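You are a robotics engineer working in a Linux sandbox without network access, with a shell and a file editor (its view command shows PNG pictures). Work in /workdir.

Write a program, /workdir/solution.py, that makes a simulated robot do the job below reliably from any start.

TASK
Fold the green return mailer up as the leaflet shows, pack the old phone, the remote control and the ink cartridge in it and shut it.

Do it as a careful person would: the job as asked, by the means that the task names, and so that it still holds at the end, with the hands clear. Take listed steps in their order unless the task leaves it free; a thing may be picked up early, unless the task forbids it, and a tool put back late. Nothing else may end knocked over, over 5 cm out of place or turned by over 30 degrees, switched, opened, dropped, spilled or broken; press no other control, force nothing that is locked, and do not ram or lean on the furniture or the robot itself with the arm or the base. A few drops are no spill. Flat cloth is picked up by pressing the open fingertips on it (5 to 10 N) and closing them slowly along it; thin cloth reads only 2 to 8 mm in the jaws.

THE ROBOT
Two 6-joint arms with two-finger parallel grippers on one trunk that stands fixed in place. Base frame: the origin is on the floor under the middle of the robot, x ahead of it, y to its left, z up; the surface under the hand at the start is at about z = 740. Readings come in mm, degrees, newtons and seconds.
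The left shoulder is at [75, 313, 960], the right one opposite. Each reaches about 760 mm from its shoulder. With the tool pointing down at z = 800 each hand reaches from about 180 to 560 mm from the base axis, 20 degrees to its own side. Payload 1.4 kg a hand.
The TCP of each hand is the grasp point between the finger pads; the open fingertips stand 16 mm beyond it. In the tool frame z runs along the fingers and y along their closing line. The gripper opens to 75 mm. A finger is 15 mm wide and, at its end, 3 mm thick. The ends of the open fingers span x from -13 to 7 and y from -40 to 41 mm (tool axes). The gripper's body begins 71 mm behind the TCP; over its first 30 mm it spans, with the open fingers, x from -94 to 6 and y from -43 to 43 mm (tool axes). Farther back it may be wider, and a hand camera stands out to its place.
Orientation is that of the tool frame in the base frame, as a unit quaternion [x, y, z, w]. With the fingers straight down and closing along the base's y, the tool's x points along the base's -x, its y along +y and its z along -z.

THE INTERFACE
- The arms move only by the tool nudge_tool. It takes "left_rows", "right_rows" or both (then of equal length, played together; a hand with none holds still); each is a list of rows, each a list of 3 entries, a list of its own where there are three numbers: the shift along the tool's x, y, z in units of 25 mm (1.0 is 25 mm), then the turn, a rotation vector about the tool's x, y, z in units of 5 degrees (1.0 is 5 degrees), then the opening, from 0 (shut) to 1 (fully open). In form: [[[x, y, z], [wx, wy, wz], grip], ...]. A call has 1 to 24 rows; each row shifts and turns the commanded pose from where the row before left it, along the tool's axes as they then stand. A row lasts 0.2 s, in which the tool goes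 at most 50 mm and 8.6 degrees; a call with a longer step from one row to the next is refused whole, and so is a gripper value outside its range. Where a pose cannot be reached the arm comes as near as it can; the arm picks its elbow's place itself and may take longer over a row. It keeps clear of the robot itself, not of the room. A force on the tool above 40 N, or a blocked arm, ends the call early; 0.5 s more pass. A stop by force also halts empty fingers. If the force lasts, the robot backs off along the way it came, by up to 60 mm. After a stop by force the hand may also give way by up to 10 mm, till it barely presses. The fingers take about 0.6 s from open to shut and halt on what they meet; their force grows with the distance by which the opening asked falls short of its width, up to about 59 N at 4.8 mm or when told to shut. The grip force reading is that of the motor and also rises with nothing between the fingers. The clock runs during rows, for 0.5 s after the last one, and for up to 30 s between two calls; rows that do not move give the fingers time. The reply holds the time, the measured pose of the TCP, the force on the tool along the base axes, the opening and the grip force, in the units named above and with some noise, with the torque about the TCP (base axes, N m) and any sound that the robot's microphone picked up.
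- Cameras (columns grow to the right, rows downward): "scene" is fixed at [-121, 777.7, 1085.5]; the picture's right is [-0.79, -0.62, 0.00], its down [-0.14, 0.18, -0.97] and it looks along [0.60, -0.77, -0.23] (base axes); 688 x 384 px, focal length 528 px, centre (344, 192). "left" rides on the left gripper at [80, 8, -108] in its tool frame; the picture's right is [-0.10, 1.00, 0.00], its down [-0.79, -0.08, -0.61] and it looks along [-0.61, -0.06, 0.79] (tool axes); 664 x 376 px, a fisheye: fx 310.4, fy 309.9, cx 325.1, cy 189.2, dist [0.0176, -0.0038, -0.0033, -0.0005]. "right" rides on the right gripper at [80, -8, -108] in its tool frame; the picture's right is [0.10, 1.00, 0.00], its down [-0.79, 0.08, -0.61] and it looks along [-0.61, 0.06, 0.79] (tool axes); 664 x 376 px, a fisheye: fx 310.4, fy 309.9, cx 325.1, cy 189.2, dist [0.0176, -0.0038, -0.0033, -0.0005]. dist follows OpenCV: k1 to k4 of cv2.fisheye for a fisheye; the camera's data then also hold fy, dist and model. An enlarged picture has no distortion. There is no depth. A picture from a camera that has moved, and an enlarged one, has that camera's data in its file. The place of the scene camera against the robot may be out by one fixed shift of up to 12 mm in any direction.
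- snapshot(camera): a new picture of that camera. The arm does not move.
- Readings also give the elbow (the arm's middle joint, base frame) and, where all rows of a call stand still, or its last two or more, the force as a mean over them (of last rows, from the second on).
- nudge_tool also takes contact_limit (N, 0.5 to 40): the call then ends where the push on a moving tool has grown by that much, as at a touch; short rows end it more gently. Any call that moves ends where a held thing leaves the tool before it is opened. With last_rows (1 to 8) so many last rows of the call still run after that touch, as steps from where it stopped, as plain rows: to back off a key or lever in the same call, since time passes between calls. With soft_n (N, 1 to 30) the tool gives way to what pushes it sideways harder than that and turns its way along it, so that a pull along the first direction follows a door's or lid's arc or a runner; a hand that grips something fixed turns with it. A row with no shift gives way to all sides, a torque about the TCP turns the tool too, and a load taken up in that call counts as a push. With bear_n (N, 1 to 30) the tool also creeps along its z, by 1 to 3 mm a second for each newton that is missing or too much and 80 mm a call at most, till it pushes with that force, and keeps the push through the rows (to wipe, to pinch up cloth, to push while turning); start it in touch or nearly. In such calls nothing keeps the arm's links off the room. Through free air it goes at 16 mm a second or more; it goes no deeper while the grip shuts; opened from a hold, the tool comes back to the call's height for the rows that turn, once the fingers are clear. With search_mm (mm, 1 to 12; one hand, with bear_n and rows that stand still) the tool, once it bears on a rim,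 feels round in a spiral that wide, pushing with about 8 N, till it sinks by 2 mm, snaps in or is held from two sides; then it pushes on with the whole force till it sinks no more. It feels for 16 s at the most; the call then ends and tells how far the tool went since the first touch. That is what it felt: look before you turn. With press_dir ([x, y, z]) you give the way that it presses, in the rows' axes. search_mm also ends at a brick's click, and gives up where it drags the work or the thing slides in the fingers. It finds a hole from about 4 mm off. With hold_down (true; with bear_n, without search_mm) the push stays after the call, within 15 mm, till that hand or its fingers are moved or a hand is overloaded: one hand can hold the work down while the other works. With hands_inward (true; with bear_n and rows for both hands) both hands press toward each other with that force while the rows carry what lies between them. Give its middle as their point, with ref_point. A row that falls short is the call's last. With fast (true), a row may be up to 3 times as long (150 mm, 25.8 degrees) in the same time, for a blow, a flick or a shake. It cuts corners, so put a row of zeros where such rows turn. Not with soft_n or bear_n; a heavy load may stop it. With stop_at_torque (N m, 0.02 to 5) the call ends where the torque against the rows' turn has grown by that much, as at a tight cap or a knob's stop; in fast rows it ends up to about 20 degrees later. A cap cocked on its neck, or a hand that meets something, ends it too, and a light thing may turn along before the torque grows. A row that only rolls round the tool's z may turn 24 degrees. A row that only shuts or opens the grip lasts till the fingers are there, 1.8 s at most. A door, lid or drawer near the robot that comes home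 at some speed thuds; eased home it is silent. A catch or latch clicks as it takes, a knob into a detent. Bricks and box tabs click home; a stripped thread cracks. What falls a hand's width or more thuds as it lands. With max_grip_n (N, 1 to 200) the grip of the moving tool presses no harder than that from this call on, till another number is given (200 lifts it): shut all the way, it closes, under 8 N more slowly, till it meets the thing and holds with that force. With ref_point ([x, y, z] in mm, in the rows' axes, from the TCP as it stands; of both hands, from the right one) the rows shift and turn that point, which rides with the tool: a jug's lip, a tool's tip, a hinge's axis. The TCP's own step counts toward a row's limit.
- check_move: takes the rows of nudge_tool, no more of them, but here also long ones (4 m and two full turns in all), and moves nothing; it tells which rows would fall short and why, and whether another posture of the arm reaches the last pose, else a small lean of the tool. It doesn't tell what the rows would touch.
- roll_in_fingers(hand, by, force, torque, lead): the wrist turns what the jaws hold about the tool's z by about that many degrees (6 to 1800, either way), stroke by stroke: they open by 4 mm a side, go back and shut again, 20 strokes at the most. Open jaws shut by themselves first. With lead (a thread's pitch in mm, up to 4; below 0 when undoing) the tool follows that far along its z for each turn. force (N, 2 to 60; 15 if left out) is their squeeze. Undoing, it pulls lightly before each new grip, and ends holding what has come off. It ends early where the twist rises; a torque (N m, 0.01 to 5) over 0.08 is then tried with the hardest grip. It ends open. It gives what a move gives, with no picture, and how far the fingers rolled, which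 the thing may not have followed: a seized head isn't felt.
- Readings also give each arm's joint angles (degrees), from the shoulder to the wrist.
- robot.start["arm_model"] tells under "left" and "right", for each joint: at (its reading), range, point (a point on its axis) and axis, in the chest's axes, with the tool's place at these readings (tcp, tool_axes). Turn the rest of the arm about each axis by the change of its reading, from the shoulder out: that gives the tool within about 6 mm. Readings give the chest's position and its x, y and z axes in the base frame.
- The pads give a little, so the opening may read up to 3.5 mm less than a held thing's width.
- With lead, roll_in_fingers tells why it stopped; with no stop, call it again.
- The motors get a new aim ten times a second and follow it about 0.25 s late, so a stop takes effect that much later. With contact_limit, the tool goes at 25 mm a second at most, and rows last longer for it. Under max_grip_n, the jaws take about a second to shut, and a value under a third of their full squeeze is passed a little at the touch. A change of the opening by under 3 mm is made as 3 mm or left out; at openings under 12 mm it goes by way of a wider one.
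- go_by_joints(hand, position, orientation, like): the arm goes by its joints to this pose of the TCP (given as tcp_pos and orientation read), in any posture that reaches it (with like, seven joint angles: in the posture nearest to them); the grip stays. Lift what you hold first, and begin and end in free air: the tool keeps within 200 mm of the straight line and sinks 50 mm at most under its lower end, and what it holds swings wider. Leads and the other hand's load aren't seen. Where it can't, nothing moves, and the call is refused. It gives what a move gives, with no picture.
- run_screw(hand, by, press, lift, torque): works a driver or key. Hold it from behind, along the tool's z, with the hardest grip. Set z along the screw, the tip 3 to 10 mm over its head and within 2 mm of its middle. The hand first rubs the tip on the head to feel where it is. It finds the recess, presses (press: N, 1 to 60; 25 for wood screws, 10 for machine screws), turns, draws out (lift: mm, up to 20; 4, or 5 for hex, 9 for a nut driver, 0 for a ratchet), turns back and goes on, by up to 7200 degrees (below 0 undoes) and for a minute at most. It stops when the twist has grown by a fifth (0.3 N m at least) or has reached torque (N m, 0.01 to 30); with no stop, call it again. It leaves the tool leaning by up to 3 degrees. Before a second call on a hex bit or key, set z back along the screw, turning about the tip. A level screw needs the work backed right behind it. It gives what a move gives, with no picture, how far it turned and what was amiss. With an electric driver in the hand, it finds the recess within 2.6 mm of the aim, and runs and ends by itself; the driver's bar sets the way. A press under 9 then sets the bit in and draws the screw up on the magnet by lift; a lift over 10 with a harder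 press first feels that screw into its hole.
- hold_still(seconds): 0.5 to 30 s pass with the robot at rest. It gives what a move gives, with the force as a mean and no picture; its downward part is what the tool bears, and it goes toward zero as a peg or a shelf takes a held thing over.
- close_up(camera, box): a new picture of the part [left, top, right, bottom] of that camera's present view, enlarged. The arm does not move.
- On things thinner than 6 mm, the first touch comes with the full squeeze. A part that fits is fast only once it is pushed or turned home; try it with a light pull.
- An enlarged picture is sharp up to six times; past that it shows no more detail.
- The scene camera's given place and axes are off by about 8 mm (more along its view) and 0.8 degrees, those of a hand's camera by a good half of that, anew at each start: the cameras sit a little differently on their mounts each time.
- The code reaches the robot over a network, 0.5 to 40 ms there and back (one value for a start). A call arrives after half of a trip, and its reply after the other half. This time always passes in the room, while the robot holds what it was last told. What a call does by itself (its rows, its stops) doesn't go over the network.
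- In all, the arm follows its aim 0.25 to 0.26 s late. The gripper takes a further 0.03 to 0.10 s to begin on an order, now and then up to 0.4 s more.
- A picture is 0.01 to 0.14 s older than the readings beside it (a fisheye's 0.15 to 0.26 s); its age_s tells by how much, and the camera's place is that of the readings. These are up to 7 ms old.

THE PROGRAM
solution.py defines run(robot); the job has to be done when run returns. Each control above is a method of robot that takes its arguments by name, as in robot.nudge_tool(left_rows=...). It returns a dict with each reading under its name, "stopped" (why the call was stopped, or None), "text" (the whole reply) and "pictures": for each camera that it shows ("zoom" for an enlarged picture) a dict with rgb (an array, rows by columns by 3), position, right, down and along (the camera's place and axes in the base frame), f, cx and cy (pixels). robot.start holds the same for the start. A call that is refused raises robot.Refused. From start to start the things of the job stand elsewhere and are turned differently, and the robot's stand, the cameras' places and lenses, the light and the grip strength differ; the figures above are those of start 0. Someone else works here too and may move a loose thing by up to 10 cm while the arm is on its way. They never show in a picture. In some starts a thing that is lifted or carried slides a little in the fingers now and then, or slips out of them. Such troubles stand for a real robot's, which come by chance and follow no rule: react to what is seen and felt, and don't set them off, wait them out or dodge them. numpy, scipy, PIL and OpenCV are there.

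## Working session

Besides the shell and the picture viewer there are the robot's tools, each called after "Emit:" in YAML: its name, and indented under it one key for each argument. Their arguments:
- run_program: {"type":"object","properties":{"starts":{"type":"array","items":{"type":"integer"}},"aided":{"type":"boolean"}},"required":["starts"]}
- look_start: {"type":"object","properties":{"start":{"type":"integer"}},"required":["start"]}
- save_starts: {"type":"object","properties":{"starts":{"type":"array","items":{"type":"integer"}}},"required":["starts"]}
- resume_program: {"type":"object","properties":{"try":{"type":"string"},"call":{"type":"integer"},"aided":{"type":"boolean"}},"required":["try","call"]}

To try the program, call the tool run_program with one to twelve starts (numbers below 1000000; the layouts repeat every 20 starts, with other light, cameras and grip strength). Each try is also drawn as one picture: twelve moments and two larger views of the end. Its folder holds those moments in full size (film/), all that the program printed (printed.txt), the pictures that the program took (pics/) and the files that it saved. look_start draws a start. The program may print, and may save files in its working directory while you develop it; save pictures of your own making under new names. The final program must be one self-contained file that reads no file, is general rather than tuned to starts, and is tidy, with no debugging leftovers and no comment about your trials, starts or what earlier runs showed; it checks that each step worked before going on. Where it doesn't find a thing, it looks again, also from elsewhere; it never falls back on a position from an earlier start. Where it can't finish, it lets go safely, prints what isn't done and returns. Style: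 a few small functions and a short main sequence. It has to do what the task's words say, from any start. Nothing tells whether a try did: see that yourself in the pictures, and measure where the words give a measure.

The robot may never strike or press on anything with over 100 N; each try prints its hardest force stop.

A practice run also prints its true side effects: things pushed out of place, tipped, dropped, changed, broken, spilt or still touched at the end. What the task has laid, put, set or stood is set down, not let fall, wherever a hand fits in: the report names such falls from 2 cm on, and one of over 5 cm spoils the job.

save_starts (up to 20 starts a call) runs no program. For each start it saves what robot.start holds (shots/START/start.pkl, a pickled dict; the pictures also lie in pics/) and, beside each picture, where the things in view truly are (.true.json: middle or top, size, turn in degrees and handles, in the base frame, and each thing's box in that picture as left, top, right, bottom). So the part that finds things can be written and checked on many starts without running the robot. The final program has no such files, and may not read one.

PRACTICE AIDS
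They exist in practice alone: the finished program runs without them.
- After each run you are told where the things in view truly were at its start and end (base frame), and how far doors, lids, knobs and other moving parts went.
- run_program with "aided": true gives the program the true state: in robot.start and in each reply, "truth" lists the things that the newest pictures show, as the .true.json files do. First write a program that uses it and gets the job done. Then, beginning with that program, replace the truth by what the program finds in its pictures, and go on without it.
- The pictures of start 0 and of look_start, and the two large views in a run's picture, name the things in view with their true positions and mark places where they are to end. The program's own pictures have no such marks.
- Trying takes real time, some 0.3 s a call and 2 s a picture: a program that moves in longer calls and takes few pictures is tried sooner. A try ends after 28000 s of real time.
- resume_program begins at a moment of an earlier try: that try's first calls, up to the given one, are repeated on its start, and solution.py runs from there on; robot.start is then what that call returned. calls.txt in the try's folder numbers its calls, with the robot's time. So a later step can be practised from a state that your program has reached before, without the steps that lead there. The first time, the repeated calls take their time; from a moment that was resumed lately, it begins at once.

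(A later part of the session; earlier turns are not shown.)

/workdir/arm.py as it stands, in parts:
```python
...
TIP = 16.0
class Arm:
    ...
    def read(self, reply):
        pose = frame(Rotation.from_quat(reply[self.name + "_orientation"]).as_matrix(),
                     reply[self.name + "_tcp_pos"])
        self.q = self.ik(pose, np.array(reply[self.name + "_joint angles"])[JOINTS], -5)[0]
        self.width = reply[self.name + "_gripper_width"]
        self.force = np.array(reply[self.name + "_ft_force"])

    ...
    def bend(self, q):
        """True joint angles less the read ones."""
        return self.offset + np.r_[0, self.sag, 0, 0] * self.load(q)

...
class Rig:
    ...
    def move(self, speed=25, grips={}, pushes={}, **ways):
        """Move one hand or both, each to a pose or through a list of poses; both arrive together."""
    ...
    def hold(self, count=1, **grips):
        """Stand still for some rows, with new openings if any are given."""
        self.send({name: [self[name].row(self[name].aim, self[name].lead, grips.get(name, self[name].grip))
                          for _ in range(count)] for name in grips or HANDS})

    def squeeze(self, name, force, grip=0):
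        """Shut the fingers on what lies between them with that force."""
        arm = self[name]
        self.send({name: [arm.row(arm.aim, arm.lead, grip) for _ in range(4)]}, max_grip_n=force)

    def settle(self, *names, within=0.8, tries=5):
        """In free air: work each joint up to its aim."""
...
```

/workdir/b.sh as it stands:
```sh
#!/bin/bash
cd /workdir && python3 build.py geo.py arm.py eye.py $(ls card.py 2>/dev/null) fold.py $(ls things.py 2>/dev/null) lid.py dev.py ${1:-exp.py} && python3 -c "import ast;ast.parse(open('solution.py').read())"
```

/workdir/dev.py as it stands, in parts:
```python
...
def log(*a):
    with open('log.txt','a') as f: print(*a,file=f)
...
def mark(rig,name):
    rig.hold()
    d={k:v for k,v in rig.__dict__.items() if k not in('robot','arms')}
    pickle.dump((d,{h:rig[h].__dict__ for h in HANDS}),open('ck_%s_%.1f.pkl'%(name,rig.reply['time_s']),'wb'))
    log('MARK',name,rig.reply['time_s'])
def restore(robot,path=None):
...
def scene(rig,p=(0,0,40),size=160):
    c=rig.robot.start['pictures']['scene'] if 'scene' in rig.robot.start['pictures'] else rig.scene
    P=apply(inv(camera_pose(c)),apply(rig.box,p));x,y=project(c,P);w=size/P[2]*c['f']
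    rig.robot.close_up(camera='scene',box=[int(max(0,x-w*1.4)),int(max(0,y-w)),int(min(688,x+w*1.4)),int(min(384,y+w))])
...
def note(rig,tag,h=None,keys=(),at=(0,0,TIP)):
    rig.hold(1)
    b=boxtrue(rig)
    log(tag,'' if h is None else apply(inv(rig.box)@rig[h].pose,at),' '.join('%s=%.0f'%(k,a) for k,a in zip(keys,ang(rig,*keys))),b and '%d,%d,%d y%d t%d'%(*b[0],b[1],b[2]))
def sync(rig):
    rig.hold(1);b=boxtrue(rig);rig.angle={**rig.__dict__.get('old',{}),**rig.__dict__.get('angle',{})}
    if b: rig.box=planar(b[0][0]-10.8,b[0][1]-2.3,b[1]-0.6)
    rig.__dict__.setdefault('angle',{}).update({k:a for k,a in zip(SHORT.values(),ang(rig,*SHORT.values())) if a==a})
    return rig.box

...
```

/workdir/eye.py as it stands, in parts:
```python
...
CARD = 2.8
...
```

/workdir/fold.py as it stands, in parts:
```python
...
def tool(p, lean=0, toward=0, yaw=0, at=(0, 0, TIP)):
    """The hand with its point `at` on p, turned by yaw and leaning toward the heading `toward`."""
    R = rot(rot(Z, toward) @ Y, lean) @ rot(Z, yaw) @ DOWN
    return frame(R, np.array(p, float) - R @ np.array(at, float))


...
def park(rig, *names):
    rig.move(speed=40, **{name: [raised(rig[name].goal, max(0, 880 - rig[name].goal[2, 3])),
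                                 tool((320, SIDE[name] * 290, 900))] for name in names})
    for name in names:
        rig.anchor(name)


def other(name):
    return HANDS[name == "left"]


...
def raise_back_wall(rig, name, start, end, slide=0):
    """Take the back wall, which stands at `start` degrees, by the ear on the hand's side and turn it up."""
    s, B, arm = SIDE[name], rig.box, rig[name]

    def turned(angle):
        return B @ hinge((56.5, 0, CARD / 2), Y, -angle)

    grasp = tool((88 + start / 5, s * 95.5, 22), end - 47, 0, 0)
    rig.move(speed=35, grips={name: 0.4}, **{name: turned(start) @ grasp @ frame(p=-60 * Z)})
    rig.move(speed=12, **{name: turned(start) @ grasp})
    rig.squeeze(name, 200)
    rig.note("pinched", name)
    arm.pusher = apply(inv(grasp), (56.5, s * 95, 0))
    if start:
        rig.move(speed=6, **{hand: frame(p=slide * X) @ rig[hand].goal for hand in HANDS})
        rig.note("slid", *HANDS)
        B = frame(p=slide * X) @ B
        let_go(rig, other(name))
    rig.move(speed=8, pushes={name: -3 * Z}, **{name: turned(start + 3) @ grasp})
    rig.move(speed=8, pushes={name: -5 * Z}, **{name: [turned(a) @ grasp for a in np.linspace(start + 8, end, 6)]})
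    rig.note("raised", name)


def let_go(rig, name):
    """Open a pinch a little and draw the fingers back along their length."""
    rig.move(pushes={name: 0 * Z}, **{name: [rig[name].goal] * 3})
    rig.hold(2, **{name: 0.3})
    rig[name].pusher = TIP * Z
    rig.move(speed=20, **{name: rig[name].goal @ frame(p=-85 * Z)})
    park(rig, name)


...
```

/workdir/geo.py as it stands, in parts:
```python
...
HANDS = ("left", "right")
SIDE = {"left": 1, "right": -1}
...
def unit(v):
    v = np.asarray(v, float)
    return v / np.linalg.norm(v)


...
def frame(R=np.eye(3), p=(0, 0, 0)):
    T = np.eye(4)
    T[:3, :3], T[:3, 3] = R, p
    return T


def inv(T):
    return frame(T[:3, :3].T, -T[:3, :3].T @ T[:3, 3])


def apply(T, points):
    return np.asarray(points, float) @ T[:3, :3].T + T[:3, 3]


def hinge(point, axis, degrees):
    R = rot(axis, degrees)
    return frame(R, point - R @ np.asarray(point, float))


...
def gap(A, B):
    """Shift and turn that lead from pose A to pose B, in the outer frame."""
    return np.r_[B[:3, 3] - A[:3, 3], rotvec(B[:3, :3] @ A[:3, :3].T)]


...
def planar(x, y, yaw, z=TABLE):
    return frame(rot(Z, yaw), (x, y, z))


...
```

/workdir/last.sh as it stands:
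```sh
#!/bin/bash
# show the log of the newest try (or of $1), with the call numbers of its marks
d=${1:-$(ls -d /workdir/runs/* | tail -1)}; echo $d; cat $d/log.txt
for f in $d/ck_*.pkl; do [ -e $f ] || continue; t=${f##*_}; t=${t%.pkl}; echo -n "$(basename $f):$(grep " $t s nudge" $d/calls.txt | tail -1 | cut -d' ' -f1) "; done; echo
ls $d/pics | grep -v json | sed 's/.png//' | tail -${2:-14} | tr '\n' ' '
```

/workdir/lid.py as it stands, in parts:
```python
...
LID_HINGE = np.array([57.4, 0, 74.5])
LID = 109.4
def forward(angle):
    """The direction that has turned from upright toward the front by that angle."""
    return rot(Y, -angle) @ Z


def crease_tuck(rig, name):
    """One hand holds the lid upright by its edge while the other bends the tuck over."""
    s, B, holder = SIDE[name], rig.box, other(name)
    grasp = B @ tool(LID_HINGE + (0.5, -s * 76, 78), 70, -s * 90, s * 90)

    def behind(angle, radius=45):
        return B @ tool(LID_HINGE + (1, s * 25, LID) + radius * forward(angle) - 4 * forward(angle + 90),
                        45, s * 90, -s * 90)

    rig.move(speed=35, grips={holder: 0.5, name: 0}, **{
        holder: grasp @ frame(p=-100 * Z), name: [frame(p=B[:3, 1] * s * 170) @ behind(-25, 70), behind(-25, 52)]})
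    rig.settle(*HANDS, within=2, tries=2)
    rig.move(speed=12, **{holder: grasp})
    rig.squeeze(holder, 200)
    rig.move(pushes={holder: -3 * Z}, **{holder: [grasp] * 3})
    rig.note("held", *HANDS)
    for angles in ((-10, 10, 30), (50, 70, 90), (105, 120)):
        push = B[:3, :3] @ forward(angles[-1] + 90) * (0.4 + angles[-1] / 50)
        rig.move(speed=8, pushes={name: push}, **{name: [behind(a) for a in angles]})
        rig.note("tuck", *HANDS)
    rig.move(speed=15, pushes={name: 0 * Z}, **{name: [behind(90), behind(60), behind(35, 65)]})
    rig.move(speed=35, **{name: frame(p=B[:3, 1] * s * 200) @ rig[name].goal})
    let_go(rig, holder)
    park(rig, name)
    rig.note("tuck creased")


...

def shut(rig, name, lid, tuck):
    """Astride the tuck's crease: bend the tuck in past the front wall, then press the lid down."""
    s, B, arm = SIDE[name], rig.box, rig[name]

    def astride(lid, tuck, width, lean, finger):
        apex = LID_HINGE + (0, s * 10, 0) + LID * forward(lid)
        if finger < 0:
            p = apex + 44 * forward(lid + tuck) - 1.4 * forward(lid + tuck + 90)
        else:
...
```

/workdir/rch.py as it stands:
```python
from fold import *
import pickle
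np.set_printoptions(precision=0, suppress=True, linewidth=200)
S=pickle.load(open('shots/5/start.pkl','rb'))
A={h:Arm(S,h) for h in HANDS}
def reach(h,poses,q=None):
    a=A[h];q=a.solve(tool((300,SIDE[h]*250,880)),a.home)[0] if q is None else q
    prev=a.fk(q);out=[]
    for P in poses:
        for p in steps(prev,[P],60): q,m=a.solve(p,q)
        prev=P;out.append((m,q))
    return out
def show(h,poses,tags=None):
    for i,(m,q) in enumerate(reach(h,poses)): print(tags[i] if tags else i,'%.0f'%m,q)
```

```bash
cd /workdir && python3 - <<'E'
s=open('lid.py').read()
a=s.index('def crease_tuck');b=s.index('def shut')
new='''def bend_over(rig, name, grasp, point, axis, top, rest, seconds):
    """Pinch a flap of the standing lid and turn it about its crease, so far that it springs back to `rest`."""
    arm, B = rig[name], rig.box

    def at(angles):
        return {name: [B @ hinge(point, axis, angle) @ grasp for angle in angles]}

    rig.move(speed=35, grips={name: 0.5}, **{name: B @ grasp @ frame(p=-70 * Z)})
    rig.settle(name, within=2, tries=2)
    rig.move(speed=12, **at([0]))
    rig.squeeze(name, 200)
    rig.note("pinched", name)
    arm.pusher = apply(inv(grasp), point)
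    rig.move(pushes={name: -4 * Z}, **at([0, 0, 0]))
    rig.move(speed=12, **at(np.linspace(5, top / 2, 7)))
    rig.note("half", name)
    rig.move(speed=12, **at(np.linspace(top / 2 + 5, top, 7)))
    rig.note("over", name)
    rig.robot.hold_still(seconds=seconds)
    rig.move(speed=12, **at(np.linspace(top - 5, rest, 6)))
    rig.note("back", name)
    let_go(rig, name)
    rig.note("free")


def crease_wing(rig, name):
    s = SIDE[name]
    bend_over(rig, name, tool((57.4, s * 129, 136), 50, s * 90, -s * 90), (57.4, s * 87, 136), s * Z, 142, 92, 30)


def crease_tuck(rig, name):
    s, apex = SIDE[name], LID_HINGE + (0, SIDE[name] * 20, LID)
    bend_over(rig, name, tool(apex + 42 * Z, 45, s * 90, -s * 90), apex, -Y, 82, 50, 30)


'''
open('lid.py','w').write(s[:a]+new+s[b:])
E
cat > exp.py <<'E'
def trial(robot):
    rig=restore(robot);sync(rig)
    crease_wing(rig,'left');sync(rig);scene(rig,(0,0,100))
    crease_wing(rig,'right');mark(rig,'wings');sync(rig);scene(rig,(0,0,100))
    crease_tuck(rig,'right');mark(rig,'tuck');sync(rig);scene(rig,(0,0,100))
E
./b.sh
```

```text
(no output)
```

Emit:
resume_program:
  try: "058_start5"
  call: 614
  aided: true

```text
start 5: the program ran to its end; ended at 925 s after 23 calls; force stops 0; side effects: none; picture: runs/060_start5/film.png
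truly, at the start (base frame, mm): green return mailer middle [303.0, 58.0, 741.0], turned -92.0 degrees; old phone middle [527.0, -242.0, 748.0], turned -64.0 degrees; green return mailer inside top [307.0, 57.0, 743.0], turned -92.0 degrees; remote control middle [517.0, 308.0, 748.0], turned -3.0 degrees; ink cartridge middle [599.0, 212.0, 748.0], turned -90.0 degrees; green return mailer right wall top middle [297.0, -117.0, 741.0], turned to 0.0 degrees (shut 90.0, open 0.0); green return mailer right outer wall middle [298.0, -77.0, 741.0], turned to -0.0 degrees (shut 90.0, open 0.0); green return mailer right inner wall middle [295.0, -156.0, 741.0], turned to 0.0 degrees (shut 90.0, open 0.0); green return mailer right back ear middle [390.0, -66.0, 741.0], turned to 0.0 degrees (shut 90.0, open 0.0); green return mailer right front ear middle [207.0, -59.0, 741.0], turned to -0.0 degrees (shut 90.0, open 0.0); green return mailer right lid wing middle [483.0, -63.0, 741.0], turned to 0.0 degrees (shut 90.0, open 0.0); green return mailer back wall middle [397.0, 54.0, 741.0], turned to -0.0 degrees (shut 90.0, open 0.0); green return mailer front wall middle [211.0, 61.0, 741.0], turned to -0.0 degrees (shut 90.0, open 0.0); green return mailer lid middle [488.0, 51.0, 741.0], turned to -0.0 degrees (shut 90.0, open 0.0); green return mailer left inner wall middle [311.0, 271.0, 741.0], turned to 0.0 degrees (shut 90.0, open 0.0); green return mailer left back ear middle [399.0, 174.0, 741.0], turned to 0.0 degrees (shut 90.0, open 0.0)
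truly, at the end (base frame, mm): green return mailer middle [470.0, 15.0, 741.0], turned -33.0 degrees; old phone middle [373.0, -167.0, 748.0], turned -43.0 degrees; remote control middle [493.0, 29.0, 751.0], turned 60.0 degrees; ink cartridge middle [489.0, 22.0, 767.0], turned -122.0 degrees; green return mailer left lid wing middle [401.0, 102.0, 869.0], turned to 46.4 degrees (shut 90.0, open 0.0); green return mailer left wall top middle [390.0, 66.0, 815.0], turned to 79.0 degrees (shut 90.0, open 0.0); green return mailer left outer wall middle [387.0, 68.0, 778.0], turned to 89.7 degrees (shut 90.0, open 0.0); green return mailer left inner wall middle [393.0, 64.0, 780.0], turned to 100.4 degrees (shut 90.0, open 0.0); green return mailer tuck flap middle [500.0, 60.0, 957.0], turned to -0.0 degrees (shut 90.0, open 0.0); green return mailer lid middle [500.0, 61.0, 869.0], turned to 0.4 degrees (shut 90.0, open 0.0); green return mailer front wall middle [439.0, -33.0, 778.0], turned to 89.5 degrees (shut 90.0, open 0.0); green return mailer back wall middle [501.0, 62.0, 778.0], turned to 90.3 degrees (shut 90.0, open 0.0); green return mailer right wall top middle [550.0, -37.0, 815.0], turned to 78.4 degrees (shut 90.0, open 0.0); green return mailer right inner wall middle [547.0, -35.0, 780.0], turned to 100.9 degrees (shut 90.0, open 0.0); green return mailer right outer wall middle [553.0, -39.0, 778.0], turned to 89.7 degrees (shut 90.0, open 0.0); bottle cap middle [578.0, 522.0, 734.0], turned -94.0 degrees
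truly, parts that move: green return mailer right wall top turns from 90 (shut) to 0 (open) degrees: 0 at the start, 0 to 78.7 on the way, 78.4 at the end; green return mailer right outer wall turns from 90 (shut) to 0 (open) degrees: -0 at the start, -0 to 89.7 on the way, 89.7 at the end; green return mailer right inner wall turns from 90 (shut) to 0 (open) degrees: 0 at the start, 0 to 100.9 on the way, 100.9 at the end; green return mailer right back ear turns from 90 (shut) to 0 (open) degrees: 0 at the start, 0 to 89.5 on the way, 89.5 at the end; green return mailer right front ear turns from 90 (shut) to 0 (open) degrees: -0 at the start, -0 to -0 on the way, -0 at the end; green return mailer right lid wing turns from 90 (shut) to 0 (open) degrees: 0 at the start, -1.5 to 0 on the way, -1.3 at the end; green return mailer back wall turns from 90 (shut) to 0 (open) degrees: -0 at the start, -0 to 90.4 on the way, 90.3 at the end; green return mailer front wall turns from 90 (shut) to 0 (open) degrees: -0 at the start, -0 to 89.5 on the way, 89.5 at the end
```

```bash
cd /workdir && ./last.sh
```

```text
/workdir/runs/060_start5
restored /workdir/runs/058_start5/ck_packed_863.9.pkl 5.900000000000091
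pinched L[ 56 129 135] off[-2  0 -1] w2 F=89 [363,22,741 y-3 t0]
half L[ 14  99 133] off[-4 -2 -2] w2 B=90 Lid=3 lw=56 [380,5,745 y10 t4]
over L[ 34  54 136] off[2 0 0] w2 Lid=-0 lw=87 [461,9,742 y51 t0]
back L[ 15  89 135] off[-1  3 -1] w2 lw=31 [470,15,742 y57 t0]
free lw=46 [470,15,741 y57 t0]
FAILED ['the right hand cannot reach [ 487. -169.  924.]'] [('crease_wing', 'bend_over(rig, name, tool((57.4, s * 129, 136), 50'), ('bend_over', 'rig.move(speed=35, grips={name: 0.5}, **{name: B @')]

706_zoom 
```

```bash
cd /workdir && python3 - <<'E'
s=open('lid.py').read()
a=s.index('def bend_over');b=s.index('def shut')
new='''def pinch(rig, name, grasp):
    rig.move(speed=35, grips={name: 0.5}, **{name: grasp @ frame(p=-80 * Z)})
    rig.settle(name, within=2, tries=2)
    rig.move(speed=12, **{name: grasp})
    rig.squeeze(name, 200)
    rig.note("pinched", name)


def bend_over(rig, name, grasp, point, axis, top, rest, seconds):
    """Turn a pinched flap of the standing lid about its crease, so far that it springs back to `rest`."""
    def at(angles):
        return {name: [rig.box @ hinge(point, axis, angle) @ grasp for angle in angles]}

    rig[name].pusher = apply(inv(grasp), point)
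    rig.move(pushes={name: -3 * Z}, **at([0, 0, 0]))
    rig.move(speed=12, **at(np.linspace(5, top / 2, 7)))
    rig.note("half", name)
    rig.move(speed=12, **at(np.linspace(top / 2 + 5, top, 7)))
    rig.note("over", name)
    rig.robot.hold_still(seconds=seconds)
    rig.move(speed=12, **at(np.linspace(top - 5, rest, 6)))
    rig.note("back", name)
    let_go(rig, name)
    rig.note("free")


def tuck_grasp(name):
    s = SIDE[name]
    return tool(LID_HINGE + (0, s * 55, LID + 40), 58, s * 90, -s * 90)


def crease_wing(rig, name):
    s, holder = SIDE[name], other(name)
    grasp = tool((57.4, s * 129, 136), 50, s * 90, -s * 90)
    pinch(rig, holder, rig.box @ tuck_grasp(holder))
    rig.move(pushes={holder: -3 * Z}, **{holder: [rig[holder].goal] * 3})
    pinch(rig, name, rig.box @ grasp)
    bend_over(rig, name, grasp, (57.4, s * 87, 136), s * Z, 142, 92, 30)


def crease_tuck(rig, name):
    bend_over(rig, name, tuck_grasp(name), LID_HINGE + (0, SIDE[name] * 55, LID), -Y, 82, 50, 30)


'''
open('lid.py','w').write(s[:a]+new+s[b:])
E
cat > exp.py <<'E'
def trial(robot):
    rig=restore(robot);sync(rig)
    crease_wing(rig,'left');let_go(rig,'right');sync(rig);scene(rig,(0,0,100))
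    crease_wing(rig,'right');mark(rig,'wings');scene(rig,(0,0,100))
    crease_tuck(rig,'left');mark(rig,'tuck');sync(rig);scene(rig,(0,0,100))
E
./b.sh
```

```text
(no output)
```

Emit:
resume_program:
  try: "058_start5"
  call: 614
  aided: true

```text
start 5: the program ran to its end; ended at 894 s after 18 calls; force stops 0; side effects: return box flap is still touched; return box left dust is still touched; old phone was dropped, not set down; old phone was let fall 7 cm into its place; picture: runs/061_start5/film.png
truly, at the start (base frame, mm): green return mailer middle [303.0, 58.0, 741.0], turned -92.0 degrees; old phone middle [527.0, -242.0, 748.0], turned -64.0 degrees; green return mailer inside top [307.0, 57.0, 743.0], turned -92.0 degrees; remote control middle [517.0, 308.0, 748.0], turned -3.0 degrees; ink cartridge middle [599.0, 212.0, 748.0], turned -90.0 degrees; green return mailer right wall top middle [297.0, -117.0, 741.0], turned to 0.0 degrees (shut 90.0, open 0.0); green return mailer right outer wall middle [298.0, -77.0, 741.0], turned to -0.0 degrees (shut 90.0, open 0.0); green return mailer right inner wall middle [295.0, -156.0, 741.0], turned to 0.0 degrees (shut 90.0, open 0.0); green return mailer right back ear middle [390.0, -66.0, 741.0], turned to 0.0 degrees (shut 90.0, open 0.0); green return mailer right front ear middle [207.0, -59.0, 741.0], turned to -0.0 degrees (shut 90.0, open 0.0); green return mailer right lid wing middle [483.0, -63.0, 741.0], turned to 0.0 degrees (shut 90.0, open 0.0); green return mailer back wall middle [397.0, 54.0, 741.0], turned to -0.0 degrees (shut 90.0, open 0.0); green return mailer front wall middle [211.0, 61.0, 741.0], turned to -0.0 degrees (shut 90.0, open 0.0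); green return mailer lid middle [488.0, 51.0, 741.0], turned to -0.0 degrees (shut 90.0, open 0.0); green return mailer left inner wall middle [311.0, 271.0, 741.0], turned to 0.0 degrees (shut 90.0, open 0.0); green return mailer left back ear middle [399.0, 174.0, 741.0], turned to 0.0 degrees (shut 90.0, open 0.0)
truly, at the end (base frame, mm): green return mailer middle [363.0, 23.0, 745.0], turned -94.0 degrees; old phone middle [363.0, -153.0, 748.0], turned -28.0 degrees; green return mailer inside top [368.0, 23.0, 746.0], turned -94.0 degrees; remote control middle [388.0, 10.0, 753.0], turned -1.0 degrees; ink cartridge middle [381.0, 11.0, 769.0], turned 177.0 degrees; green return mailer left lid wing middle [409.0, 88.0, 868.0], turned to 135.3 degrees (shut 90.0, open 0.0); green return mailer lid middle [424.0, 20.0, 869.0], turned to 4.5 degrees (shut 90.0, open 0.0); green return mailer tuck flap middle [423.0, 20.0, 957.0], turned to -0.4 degrees (shut 90.0, open 0.0); green return mailer left wall top middle [374.0, 118.0, 819.0], turned to 79.1 degrees (shut 90.0, open 0.0); green return mailer right lid wing middle [418.0, -94.0, 869.0], turned to -1.4 degrees (shut 90.0, open 0.0); green return mailer left inner wall middle [372.0, 114.0, 783.0], turned to 100.2 degrees (shut 90.0, open 0.0); green return mailer left outer wall middle [372.0, 121.0, 782.0], turned to 89.7 degrees (shut 90.0, open 0.0); green return mailer back wall middle [422.0, 20.0, 778.0], turned to 89.8 degrees (shut 90.0, open 0.0); green return mailer left front ear middle [340.0, 120.0, 782.0], turned to 89.5 degrees (shut 90.0, open 0.0); green return mailer front wall middle [309.0, 27.0, 785.0], turned to 89.4 degrees (shut 90.0, open 0.0); green return mailer right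 wall top middle [362.0, -72.0, 819.0], turned to 78.6 degrees (shut 90.0, open 0.0)
truly, parts that move: green return mailer right wall top turns from 90 (shut) to 0 (open) degrees: 0 at the start, 0 to 78.7 on the way, 78.6 at the end; green return mailer right outer wall turns from 90 (shut) to 0 (open) degrees: -0 at the start, -0 to 89.7 on the way, 89.7 at the end; green return mailer right inner wall turns from 90 (shut) to 0 (open) degrees: 0 at the start, 0 to 100.7 on the way, 100.7 at the end; green return mailer right back ear turns from 90 (shut) to 0 (open) degrees: 0 at the start, 0 to 89.5 on the way, 89.5 at the end; green return mailer right front ear turns from 90 (shut) to 0 (open) degrees: -0 at the start, -0 to -0 on the way, -0 at the end; green return mailer right lid wing turns from 90 (shut) to 0 (open) degrees: 0 at the start, -1.5 to 0 on the way, -1.4 at the end; green return mailer back wall turns from 90 (shut) to 0 (open) degrees: -0 at the start, -0 to 89.8 on the way, 89.8 at the end; green return mailer front wall turns from 90 (shut) to 0 (open) degrees: -0 at the start, -0 to 89.4 on the way, 89.4 at the end
```

```bash
cd /workdir && ./last.sh
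```

```text
/workdir/runs/061_start5
restored /workdir/runs/058_start5/ck_packed_863.9.pkl 5.900000000000091
pinched R[ 56 -55 223] off[-1  0 -1] w2 [363,23,741 y-3 t0]
pinched L[ 57 129 136] off[-0  0 -0] w2 [363,23,742 y-3 t0]
half L[ 15 102 134] off[-2  1 -1] w2 F=89 Lid=2 lw=71 [363,23,744 y-3 t2]
   ! ['left hand out of reach, approached as far as the arm can: ro']
FAILED a move was cut short: row 13 (row 13: the arm would meet the other arm; short by 7.0 mm and 6.0 degrees) [('crease_wing', 'bend_over(rig, name, grasp, (57.4, s * 87, 136), s'), ('bend_over', 'rig.move(speed=12, **at(np.linspace(top / 2 + 5, t')]
ls: cannot access '/workdir/runs/061_start5/pics': No such file or directory
```

```bash
cd /workdir && cat >> dev.py <<'E'
def check(rig,**ways):
    rows={}
    for h,way in ways.items():
        prev=rig[h].command;rows[h+'_rows']=[]
        for P in way:
            P=P@inv(rig[h].goal)@rig[h].command if False else P
            d=gap(prev,P);b=prev[:3,:3].T;rows[h+'_rows'].append([(b@d[:3]/25).tolist(),(b@d[3:]/5).tolist(),0.0]);prev=P
    try: t=rig.robot.check_move(**rows)['text']
    except rig.robot.Refused as e: t='REF'+str(e)
    return t
E
cat > exp.py <<'E'
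def trial(robot):
    rig=restore(robot);B=planar(360,0,0);angs=(0,50,100,120,125,130,135,140,145,150)
    holders={'tuck58':tool(LID_HINGE+(0,-55,LID+40),58,-90,90),'tuck72':tool(LID_HINGE+(0,-68,LID+25),72,-90,90),
      'tuck40':tool(LID_HINGE+(0,-68,LID+45),40,-90,90),'wall55':tool((15,-94,77),55,-90,90),'wall45b':tool((20,-94,77),45,-90,0),
      'wall55d':tool((15,-94,77),55,-90,-70),'back':tool((62,-85,30),55,-90,90),'wallf':tool((-40,-94,77),60,-90,90)}
    for k,H in holders.items():
        out=[]
        for lean in (35,50):
            g=tool((57.4,129,136),lean,90,-90)
            t=check(rig,left=[B@hinge((57.4,87,0),Z,a)@g for a in angs],right=[B@H]*len(angs))
            m=re.search(r'row (\d+): ([^;]*)',t)
            out.append((angs[int(m[1])-1],m[2][:40]) if m else t[:40])
        log(k,out)
E
./b.sh
```

```text
(no output)
```

Emit:
resume_program:
  try: "058_start5"
  call: 614

```text
start 5: the program ran to its end; ended at 864 s after 16 calls; force stops 0; side effects: old phone was dropped, not set down; old phone was let fall 7 cm into its place; picture: runs/062_start5/film.png
truly, at the start (base frame, mm): green return mailer middle [303.0, 58.0, 741.0], turned -92.0 degrees; old phone middle [527.0, -242.0, 748.0], turned -64.0 degrees; green return mailer inside top [307.0, 57.0, 743.0], turned -92.0 degrees; remote control middle [517.0, 308.0, 748.0], turned -3.0 degrees; ink cartridge middle [599.0, 212.0, 748.0], turned -90.0 degrees; green return mailer right wall top middle [297.0, -117.0, 741.0], turned to 0.0 degrees (shut 90.0, open 0.0); green return mailer right outer wall middle [298.0, -77.0, 741.0], turned to -0.0 degrees (shut 90.0, open 0.0); green return mailer right inner wall middle [295.0, -156.0, 741.0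], turned to 0.0 degrees (shut 90.0, open 0.0); green return mailer right back ear middle [390.0, -66.0, 741.0], turned to 0.0 degrees (shut 90.0, open 0.0); green return mailer right front ear middle [207.0, -59.0, 741.0], turned to -0.0 degrees (shut 90.0, open 0.0); green return mailer right lid wing middle [483.0, -63.0, 741.0], turned to 0.0 degrees (shut 90.0, open 0.0); green return mailer back wall middle [397.0, 54.0, 741.0], turned to -0.0 degrees (shut 90.0, open 0.0); green return mailer front wall middle [211.0, 61.0, 741.0], turned to -0.0 degrees (shut 90.0, open 0.0); green return mailer lid middle [488.0, 51.0, 741.0], turned to -0.0 degrees (shut 90.0, open 0.0); green return mailer left inner wall middle [311.0, 271.0, 741.0], turned to 0.0 degrees (shut 90.0, open 0.0); green return mailer left back ear middle [399.0, 174.0, 741.0], turned to 0.0 degrees (shut 90.0, open 0.0)
truly, at the end (base frame, mm): green return mailer middle [363.0, 23.0, 741.0], turned -93.0 degrees; old phone middle [363.0, -153.0, 748.0], turned -28.0 degrees; green return mailer inside top [367.0, 22.0, 743.0], turned -93.0 degrees; remote control middle [387.0, 10.0, 751.0], turned 0.0 degrees; ink cartridge middle [379.0, 10.0, 767.0], turned 178.0 degrees; green return mailer left lid wing middle [428.0, 134.0, 869.0], turned to 0.2 degrees (shut 90.0, open 0.0); green return mailer left wall top middle [368.0, 118.0, 815.0], turned to 79.2 degrees (shut 90.0, open 0.0); green return mailer right lid wing middle [418.0, -94.0, 869.0], turned to -1.5 degrees (shut 90.0, open 0.0); green return mailer left outer wall middle [368.0, 121.0, 778.0], turned to 89.7 degrees (shut 90.0, open 0.0); green return mailer left inner wall middle [368.0, 114.0, 780.0], turned to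 100.1 degrees (shut 90.0, open 0.0); green return mailer left back ear middle [400.0, 116.0, 777.0], turned to 89.5 degrees (shut 90.0, open 0.0); green return mailer right wall top middle [359.0, -73.0, 815.0], turned to 78.7 degrees (shut 90.0, open 0.0); green return mailer right outer wall middle [359.0, -76.0, 778.0], turned to 89.7 degrees (shut 90.0, open 0.0); green return mailer right inner wall middle [359.0, -69.0, 780.0], turned to 100.6 degrees (shut 90.0, open 0.0); green return mailer right back ear middle [390.0, -74.0, 777.0], turned to 89.5 degrees (shut 90.0, open 0.0); green return mailer lid middle [423.0, 20.0, 869.0], turned to -1.1 degrees (shut 90.0, open 0.0)
truly, parts that move: green return mailer right wall top turns from 90 (shut) to 0 (open) degrees: 0 at the start, 0 to 78.7 on the way, 78.7 at the end; green return mailer right outer wall turns from 90 (shut) to 0 (open) degrees: -0 at the start, -0 to 89.7 on the way, 89.7 at the end; green return mailer right inner wall turns from 90 (shut) to 0 (open) degrees: 0 at the start, 0 to 100.6 on the way, 100.6 at the end; green return mailer right back ear turns from 90 (shut) to 0 (open) degrees: 0 at the start, 0 to 89.5 on the way, 89.5 at the end; green return mailer right front ear turns from 90 (shut) to 0 (open) degrees: -0 at the start, -0 to -0 on the way, -0 at the end; green return mailer right lid wing turns from 90 (shut) to 0 (open) degrees: 0 at the start, -1.5 to 0 on the way, -1.5 at the end; green return mailer back wall turns from 90 (shut) to 0 (open) degrees: -0 at the start, -0 to -0 on the way, -0 at the end; green return mailer front wall turns from 90 (shut) to 0 (open) degrees: -0 at the start, -0 to -0 on the way, -0 at the end
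```

```bash
cd /workdir && ./last.sh
```

```text
/workdir/runs/062_start5
restored /workdir/runs/058_start5/ck_packed_863.9.pkl 5.900000000000091
tuck58 [(130, 'the arm would meet the other arm'), (135, 'the arm would meet the other arm')]
tuck72 ['every row is in reach', (140, 'the arm would meet the other arm')]
tuck40 [(120, 'the arm would meet the other arm'), (130, 'the arm would meet the other arm')]
wall55 ['every row is in reach', 'every row is in reach']
wall45b ['every row is in reach', 'every row is in reach']
wall55d ['every row is in reach', 'every row is in reach']
back ['every row is in reach', 'every row is in reach']
wallf ['every row is in reach', 'every row is in reach']
ls: cannot access '/workdir/runs/062_start5/pics': No such file or directory
```

```bash
cd /workdir && python3 - <<'E'
from rch import *
LH=np.array([57.4,0,74.5])
def top(h,poses,angs):
    r=reach(h,poses);ok=-1
    for (m,q),a in zip(r,angs):
        if m>2: break
        ok=a
    return ok
for bx in (345,370,400):
  for by in (50,0,-50):
    B=planar(bx,by,0);out=[];ap=LH+(0,0,109.4)
    for lean in (60,66,72,78):
        g=tool(ap+(0,68,28),lean,90,-90);angs=[-1]+list(range(0,135,5))
        out.append(top('left',[B@g@frame(p=-60*Z)]+[B@hinge(ap,Y,-a)@g for a in angs[1:]],angs))
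    w=[]
    for lean in (35,42):
        g=tool((57.4,135,136),lean,90,-90);angs=list(range(0,165,5))
        w.append(top('left',[B@hinge((57.4,87,0),Z,a)@g for a in angs],angs))
    print(bx,by,out,w)
E
```

```text
345 50 [75, 75, 75, -1] [155, 150]
345 0 [75, 75, 75, 75] [150, 145]
345 -50 [75, 75, 75, 75] [145, 140]
370 50 [75, 75, 80, -1] [160, 155]
370 0 [75, 75, 75, 75] [150, 145]
370 -50 [80, 80, 80, 80] [140, 140]
400 50 [80, 80, 80, -1] [160, 155]
400 0 [80, 80, 80, 80] [150, 145]
400 -50 [80, 80, 80, 80] [140, 135]
```

```bash
cd /workdir && python3 - <<'E'
s=open('lid.py').read()
a=s.index('def bend_over');b=s.index('def shut')
new='''def crease_wing(rig, name):
    """Pinch the wing and turn it far past square, while the other hand holds the lid by the tuck."""
    s, B, holder = SIDE[name], rig.box, other(name)

    def at(angles):
        return [B @ hinge((57.4, s * 87, 0), Z, s * a) @ tool((57.4, s * 135, 136), 40, s * 90, -s * 90)
                for a in angles]

    pinch(rig, holder, B @ tool(LID_HINGE + (0, -s * 68, LID + 25), 72, -s * 90, s * 90))
    pinch(rig, name, at([0])[0])
    rig.move(speed=12, **{name: at(np.linspace(5, 140, 14))})
    rig.note("over", name)
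    rig.robot.hold_still(seconds=30)
    rig.move(speed=12, **{name: at(np.linspace(135, 92, 6))})
    rig.note("back", name)
    let_go(rig, name)
    let_go(rig, holder)
    rig.note("free")


def crease_tuck(rig, name, top=120):
    """Pinch the tuck and turn it as far as the wrist goes, then open and push it on with the upper finger."""
    s, B, arm = SIDE[name], rig.box, rig[name]
    apex = LID_HINGE + (0, s * 20, LID)

    def at(angle, width=0):
        turned = hinge(apex, -Y, min(angle, 68)) @ tool(apex + 46 * Z, 45, s * 90, -s * 90)
        shift = apex + 46 * forward(angle) - apply(turned, (0, s * max(width / 2 - 1.4, 0), TIP))
        return B @ frame(p=shift) @ turned

    def angle():
        u, _, z = apply(inv(B) @ arm.pose, (0, s * (arm.width / 2 - 1.4), TIP)) - apex
        return np.degrees(np.arctan2(-u, z))

    pinch(rig, name, at(0))
    arm.pusher = apply(inv(at(0)) @ B, apex)
    rig.move(speed=12, pushes={name: -3 * Z}, **{name: [at(a) for a in np.linspace(5, 68, 8)]})
    rig.note("turned", name)
    arm.pusher = np.array([0, s * 16, TIP])
    rig.move(speed=5, grips={name: 32 / 75}, **{name: at(75, 32)})
    force = 4
    for _ in range(10):
        rig.hold(1)
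        now = angle()
        rig.note("push %.0f at %.0f" % (force, now), name)
        if now > top - 3:
            break
        rig.move(speed=4, pushes={name: -force * Z}, **{name: at(min(now + 18, top + 5), 32)})
        force += 1.0 * (angle() < now + 8)
    rig.robot.hold_still(seconds=3)
    rig.move(speed=8, pushes={name: 0 * Z}, **{name: [at(90, 32), at(62, 32)]})
    rig.note("back", name)
    arm.pusher = TIP * Z
    rig.move(speed=15, **{name: arm.goal @ frame(p=-55 * Z)})
    park(rig, name)
    rig.note("free")


'''
open('lid.py','w').write(s[:a]+new+s[b:])
E
cat > exp.py <<'E'
def trial(robot):
    rig=restore(robot);sync(rig)
    crease_wing(rig,'left');sync(rig)
    crease_wing(rig,'right');mark(rig,'wings');sync(rig);scene(rig,(0,0,100))
    crease_tuck(rig,'left');mark(rig,'tuck');sync(rig);scene(rig,(0,0,100))
E
./b.sh
```

```text
(no output)
```

Emit:
resume_program:
  try: "058_start5"
  call: 614
  aided: true

```text
start 5: the program ran to its end; ended at 1012 s after 56 calls; force stops 0; side effects: old phone was dropped, not set down; old phone was let fall 7 cm into its place; picture: runs/063_start5/film.png
truly, at the start (base frame, mm): green return mailer middle [303.0, 58.0, 741.0], turned -92.0 degrees; old phone middle [527.0, -242.0, 748.0], turned -64.0 degrees; green return mailer inside top [307.0, 57.0, 743.0], turned -92.0 degrees; remote control middle [517.0, 308.0, 748.0], turned -3.0 degrees; ink cartridge middle [599.0, 212.0, 748.0], turned -90.0 degrees; green return mailer right wall top middle [297.0, -117.0, 741.0], turned to 0.0 degrees (shut 90.0, open 0.0); green return mailer right outer wall middle [298.0, -77.0, 741.0], turned to -0.0 degrees (shut 90.0, open 0.0); green return mailer right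 inner wall middle [295.0, -156.0, 741.0], turned to 0.0 degrees (shut 90.0, open 0.0); green return mailer right back ear middle [390.0, -66.0, 741.0], turned to 0.0 degrees (shut 90.0, open 0.0); green return mailer right front ear middle [207.0, -59.0, 741.0], turned to -0.0 degrees (shut 90.0, open 0.0); green return mailer right lid wing middle [483.0, -63.0, 741.0], turned to 0.0 degrees (shut 90.0, open 0.0); green return mailer back wall middle [397.0, 54.0, 741.0], turned to -0.0 degrees (shut 90.0, open 0.0); green return mailer front wall middle [211.0, 61.0, 741.0], turned to -0.0 degrees (shut 90.0, open 0.0); green return mailer lid middle [488.0, 51.0, 741.0], turned to -0.0 degrees (shut 90.0, open 0.0); green return mailer left inner wall middle [311.0, 271.0, 741.0], turned to 0.0 degrees (shut 90.0, open 0.0); green return mailer left back ear middle [399.0, 174.0, 741.0], turned to 0.0 degrees (shut 90.0, open 0.0)
truly, at the end (base frame, mm): green return mailer middle [362.0, 23.0, 741.0], turned -94.0 degrees; old phone middle [363.0, -153.0, 748.0], turned -28.0 degrees; green return mailer inside top [366.0, 23.0, 743.0], turned -94.0 degrees; remote control middle [386.0, 10.0, 751.0], turned -2.0 degrees; ink cartridge middle [378.0, 10.0, 767.0], turned 176.0 degrees; green return mailer tuck flap middle [420.0, 18.0, 957.0], turned to -0.5 degrees (shut 90.0, open 0.0); green return mailer left lid wing middle [399.0, 110.0, 869.0], turned to 84.1 degrees (shut 90.0, open 0.0); green return mailer lid middle [419.0, 19.0, 869.0], turned to -0.5 degrees (shut 90.0, open 0.0); green return mailer left wall top middle [369.0, 118.0, 815.0], turned to 78.9 degrees (shut 90.0, open 0.0); green return mailer left inner wall middle [369.0, 114.0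, 780.0], turned to 100.4 degrees (shut 90.0, open 0.0); green return mailer left outer wall middle [370.0, 121.0, 778.0], turned to 89.7 degrees (shut 90.0, open 0.0); green return mailer back wall middle [419.0, 19.0, 778.0], turned to 90.0 degrees (shut 90.0, open 0.0); green return mailer right lid wing middle [385.0, -69.0, 869.0], turned to 83.4 degrees (shut 90.0, open 0.0); green return mailer left front ear middle [338.0, 120.0, 777.0], turned to 89.5 degrees (shut 90.0, open 0.0); green return mailer front wall middle [306.0, 27.0, 778.0], turned to 89.6 degrees (shut 90.0, open 0.0); green return mailer right wall top middle [355.0, -72.0, 815.0], turned to 78.4 degrees (shut 90.0, open 0.0)
truly, parts that move: green return mailer right wall top turns from 90 (shut) to 0 (open) degrees: 0 at the start, 0 to 78.7 on the way, 78.4 at the end; green return mailer right outer wall turns from 90 (shut) to 0 (open) degrees: -0 at the start, -0 to 89.7 on the way, 89.7 at the end; green return mailer right inner wall turns from 90 (shut) to 0 (open) degrees: 0 at the start, 0 to 101 on the way, 101 at the end; green return mailer right back ear turns from 90 (shut) to 0 (open) degrees: 0 at the start, 0 to 89.5 on the way, 89.5 at the end; green return mailer right front ear turns from 90 (shut) to 0 (open) degrees: -0 at the start, -0 to -0 on the way, -0 at the end; green return mailer right lid wing turns from 90 (shut) to 0 (open) degrees: 0 at the start, -1.5 to 139.8 on the way, 83.4 at the end; green return mailer back wall turns from 90 (shut) to 0 (open) degrees: -0 at the start, -0 to 90 on the way, 90 at the end; green return mailer front wall turns from 90 (shut) to 0 (open) degrees: -0 at the start, -0 to 89.6 on the way, 89.6 at the end
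```

```bash
cd /workdir && ./last.sh
```

```text
/workdir/runs/063_start5
restored /workdir/runs/058_start5/ck_packed_863.9.pkl 5.900000000000091
pinched R[ 57 -68 207] off[-1  0 -2] w2 [363,23,741 y-3 t0]
pinched L[ 57 135 136] off[-0 -0 -0] w2
over L[ 29  49 137] off[ 2 -2  1] w2 F=89 Tuck=-5 lw=141 [366,22,742 y-5 t0]
back L[  9  88 136] off[-0  3  0] w2 Tuck=-0 lw=93 [363,24,742 y-4 t0]
free lw=84 [363,24,741 y-4 t0]
pinched L[ 57  68 205] off[-1  0 -4] w2
pinched R[  58 -135  135] off[ 1  0 -1] w2 [363,24,742 y-4 t0]
over R[ 29 -49 136] off[2 1 0] w2 Lid=2 Tuck=-5 rw=139 [367,25,742 y-3 t0]
back R[  8 -88 137] off[-1 -3  1] w2 Lid=-0 Tuck=-0 rw=92 [362,23,742 y-4 t0]
FAILED ['the left hand cannot reach [423. 181. 980.]'] [('crease_wing', 'let_go(rig, holder)'), ('let_go', 'rig.move(speed=20, **{name: rig[name].goal @ frame')]
ls: cannot access '/workdir/runs/063_start5/pics': No such file or directory
```

```bash
cd /workdir
python3 - <<'E'
s=open('lid.py').read()
a=s.index('def crease_wing');b=s.index('def crease_tuck')
new='''def crease_wing(rig, name):
    """Pinch the wing and turn it far past square, while the other hand holds the lid by the tuck."""
    s, B, holder = SIDE[name], rig.box, other(name)
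    hold = tool(LID_HINGE + (0, -s * 68, LID + 25), 72, -s * 90, s * 90)
    grasp = tool((57.4, s * 135, 136), 38, s * 90, -s * 90)

    def go(angles, places):
        boxes = [frame(p=(y - B[1, 3]) * Y) @ B for y in np.linspace(*places, len(angles))]
        rig.move(speed=12, **{holder: [box @ hold for box in boxes], name: [
            box @ hinge((57.4, s * 87, 0), Z, s * angle) @ grasp for box, angle in zip(boxes, angles)]})

    pinch(rig, holder, B @ hold)
    pinch(rig, name, B @ grasp)
    go(np.linspace(5, 152, 15), (B[1, 3], s * 35))
    rig.note("over", name)
    rig.robot.hold_still(seconds=15)
    go(np.linspace(147, 95, 6), (s * 35, 0))
    rig.note("back", name)
    let_go(rig, name)
    let_go(rig, holder, 50)
    rig.note("free")


'''
s=s[:a]+new+s[b:]
s=s.replace("frame(p=-80 * Z)","frame(p=-60 * Z)")
open('lid.py','w').write(s)
s=open('fold.py').read()
s=s.replace("def let_go(rig, name):","def let_go(rig, name, back=85):").replace("frame(p=-85 * Z)","frame(p=-back * Z)")
open('fold.py','w').write(s)
E
./b.sh
```

```text
(no output)
```

Emit:
resume_program:
  try: "058_start5"
  call: 614
  aided: true

```text
start 5: the program ran to its end; ended at 891 s after 15 calls; force stops 0; side effects: return box flap is still touched; return box left dust is still touched; old phone was dropped, not set down; old phone was let fall 7 cm into its place; picture: runs/064_start5/film.png
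truly, at the start (base frame, mm): green return mailer middle [303.0, 58.0, 741.0], turned -92.0 degrees; old phone middle [527.0, -242.0, 748.0], turned -64.0 degrees; green return mailer inside top [307.0, 57.0, 743.0], turned -92.0 degrees; remote control middle [517.0, 308.0, 748.0], turned -3.0 degrees; ink cartridge middle [599.0, 212.0, 748.0], turned -90.0 degrees; green return mailer right wall top middle [297.0, -117.0, 741.0], turned to 0.0 degrees (shut 90.0, open 0.0); green return mailer right outer wall middle [298.0, -77.0, 741.0], turned to -0.0 degrees (shut 90.0, open 0.0); green return mailer right inner wall middle [295.0, -156.0, 741.0], turned to 0.0 degrees (shut 90.0, open 0.0); green return mailer right back ear middle [390.0, -66.0, 741.0], turned to 0.0 degrees (shut 90.0, open 0.0); green return mailer right front ear middle [207.0, -59.0, 741.0], turned to -0.0 degrees (shut 90.0, open 0.0); green return mailer right lid wing middle [483.0, -63.0, 741.0], turned to 0.0 degrees (shut 90.0, open 0.0); green return mailer back wall middle [397.0, 54.0, 741.0], turned to -0.0 degrees (shut 90.0, open 0.0); green return mailer front wall middle [211.0, 61.0, 741.0], turned to -0.0 degrees (shut 90.0, open 0.0); green return mailer lid middle [488.0, 51.0, 741.0], turned to -0.0 degrees (shut 90.0, open 0.0); green return mailer left inner wall middle [311.0, 271.0, 741.0], turned to 0.0 degrees (shut 90.0, open 0.0); green return mailer left back ear middle [399.0, 174.0, 741.0], turned to 0.0 degrees (shut 90.0, open 0.0)
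truly, at the end (base frame, mm): green return mailer middle [364.0, 34.0, 741.0], turned -95.0 degrees; old phone middle [363.0, -153.0, 748.0], turned -28.0 degrees; green return mailer inside top [368.0, 33.0, 743.0], turned -95.0 degrees; remote control middle [387.0, 20.0, 751.0], turned -3.0 degrees; ink cartridge middle [379.0, 21.0, 767.0], turned 175.0 degrees; green return mailer left lid wing middle [409.0, 96.0, 869.0], turned to 141.1 degrees (shut 90.0, open 0.0); green return mailer lid middle [419.0, 28.0, 869.0], turned to 1.0 degrees (shut 90.0, open 0.0); green return mailer tuck flap middle [422.0, 28.0, 957.0], turned to -7.3 degrees (shut 90.0, open 0.0); green return mailer right lid wing middle [409.0, -85.0, 869.0], turned to -1.4 degrees (shut 90.0, open 0.0); green return mailer left wall top middle [373.0, 129.0, 815.0], turned to 79.1 degrees (shut 90.0, open 0.0); green return mailer left inner wall middle [372.0, 125.0, 780.0], turned to 100.2 degrees (shut 90.0, open 0.0); green return mailer back wall middle [420.0, 28.0, 778.0], turned to 89.8 degrees (shut 90.0, open 0.0); green return mailer left outer wall middle [373.0, 132.0, 778.0], turned to 89.7 degrees (shut 90.0, open 0.0); green return mailer left front ear middle [341.0, 131.0, 777.0], turned to 89.5 degrees (shut 90.0, open 0.0); green return mailer front wall middle [307.0, 39.0, 778.0], turned to 89.4 degrees (shut 90.0, open 0.0); green return mailer right wall top middle [355.0, -61.0, 815.0], turned to 78.6 degrees (shut 90.0, open 0.0)
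truly, parts that move: green return mailer right wall top turns from 90 (shut) to 0 (open) degrees: 0 at the start, 0 to 78.7 on the way, 78.6 at the end; green return mailer right outer wall turns from 90 (shut) to 0 (open) degrees: -0 at the start, -0 to 89.7 on the way, 89.7 at the end; green return mailer right inner wall turns from 90 (shut) to 0 (open) degrees: 0 at the start, 0 to 100.7 on the way, 100.7 at the end; green return mailer right back ear turns from 90 (shut) to 0 (open) degrees: 0 at the start, 0 to 89.5 on the way, 89.5 at the end; green return mailer right front ear turns from 90 (shut) to 0 (open) degrees: -0 at the start, -0 to -0 on the way, -0 at the end; green return mailer right lid wing turns from 90 (shut) to 0 (open) degrees: 0 at the start, -1.5 to 0 on the way, -1.4 at the end; green return mailer back wall turns from 90 (shut) to 0 (open) degrees: -0 at the start, -0 to 89.8 on the way, 89.8 at the end; green return mailer front wall turns from 90 (shut) to 0 (open) degrees: -0 at the start, -0 to 89.4 on the way, 89.4 at the end
```

```bash
cd /workdir && ./last.sh
```

```text
/workdir/runs/064_start5
restored /workdir/runs/058_start5/ck_packed_863.9.pkl 5.900000000000091
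pinched R[ 56 -68 208] off[-1  0 -1] w2 [363,23,742 y-3 t0]
pinched L[ 57 135 134] off[-1 -0 -2] w2 [363,23,741 y-3 t0]
   ! ['left hand out of reach, approached as far as the arm can: ro']
FAILED a move was cut short: row 4 (row 4: the arm would meet the other arm; short by 5.0 mm and 6.0 degrees) [('crease_wing', 'go(np.linspace(5, 152, 15), (B[1, 3], s * 35))'), ('go', 'rig.move(speed=12, **{holder: [box @ hold for box ')]
ls: cannot access '/workdir/runs/064_start5/pics': No such file or directory
```

```bash
cd /workdir && python3 - <<'E'
s=open('lid.py').read()
a=s.index('def crease_wing');b=s.index('def shut')
new='''def bend(rig, name, grasp, point, axis, angles, push, seconds):
    """Pinch a flap and turn it with the wrist, then open the fingers and push it on with one of them."""
    B, arm, (wrist, top, rest), width = rig.box, rig[name], angles, 28
    out = unit(apply(grasp, TIP * Z) - point)
    finger = -np.sign(np.cross(axis, out) @ grasp[:3, 1]) * Y

    def at(angle, width=CARD):
        turned = hinge(point, axis, min(angle, wrist)) @ grasp
        tip = apply(hinge(point, axis, angle) @ grasp, TIP * Z)
        return B @ frame(p=tip - apply(turned, TIP * Z + finger * (width - CARD) / 2)) @ turned

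    def reached():
        rig.hold(1)
        p = apply(inv(B) @ arm.pose, TIP * Z + finger * (arm.width - CARD) / 2) - point
        return np.degrees(np.arctan2(p @ np.cross(axis, out), p @ out)) % 360

    pinch(rig, name, at(0))
    arm.pusher = apply(inv(grasp), point)
    rig.move(speed=12, pushes={name: push[2] / 2 * Z}, **{name: [at(a) for a in np.linspace(5, wrist, 12)]})
    rig.note("turned", name)
    arm.pusher = TIP * Z + finger * width / 2
    rig.move(speed=5, grips={name: width / 75}, **{name: at(wrist + 5, width)})
    now, share = reached(), 1
    for _ in range(10):
        rig.move(speed=4, pushes={name: B[:3, :3] @ push * share}, **{name: at(min(now + 18, top + 3), width)})
        before, now = now, reached()
        rig.note("push %.2f at %.0f" % (share, now), *HANDS)
        if now > top - 2:
            break
        share += 0.25 * (now < before + 8)
    rig.robot.hold_still(seconds=seconds)
    rig.move(speed=10, pushes={name: 0 * Z}, **{name: [at(a, width) for a in np.linspace(top - 15, rest, 4)]})
    rig.note("back", name)
    arm.pusher = TIP * Z
    rig.move(speed=15, **{name: arm.goal @ frame(p=-55 * Z)})
    park(rig, name)


def crease_wing(rig, name):
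    """Crease a wing square, while the other hand holds the lid by the tuck."""
    s, holder = SIDE[name], other(name)
    pinch(rig, holder, rig.box @ tool(LID_HINGE + (0, -s * 68, LID + 25), 70, -s * 90, s * 90))
    bend(rig, name, tool((57.4, s * 135, 136), 50, s * 90, -s * 90), np.array([57.4, s * 87, 136]), s * Z,
         (122, 154, 85), np.array([1, -s * 0.5, 0]), 14)
    let_go(rig, holder, 50)
    rig.note("free")


def crease_tuck(rig, name):
    s, apex = SIDE[name], LID_HINGE + (0, SIDE[name] * 20, LID)
    bend(rig, name, tool(apex + 46 * Z, 45, s * 90, -s * 90), apex, -Y, (68, 120, 55), -4 * Z, 3)
    rig.note("free")


'''
open('lid.py','w').write(s[:a]+new+s[b:])
E
./b.sh
```

```text
(no output)
```

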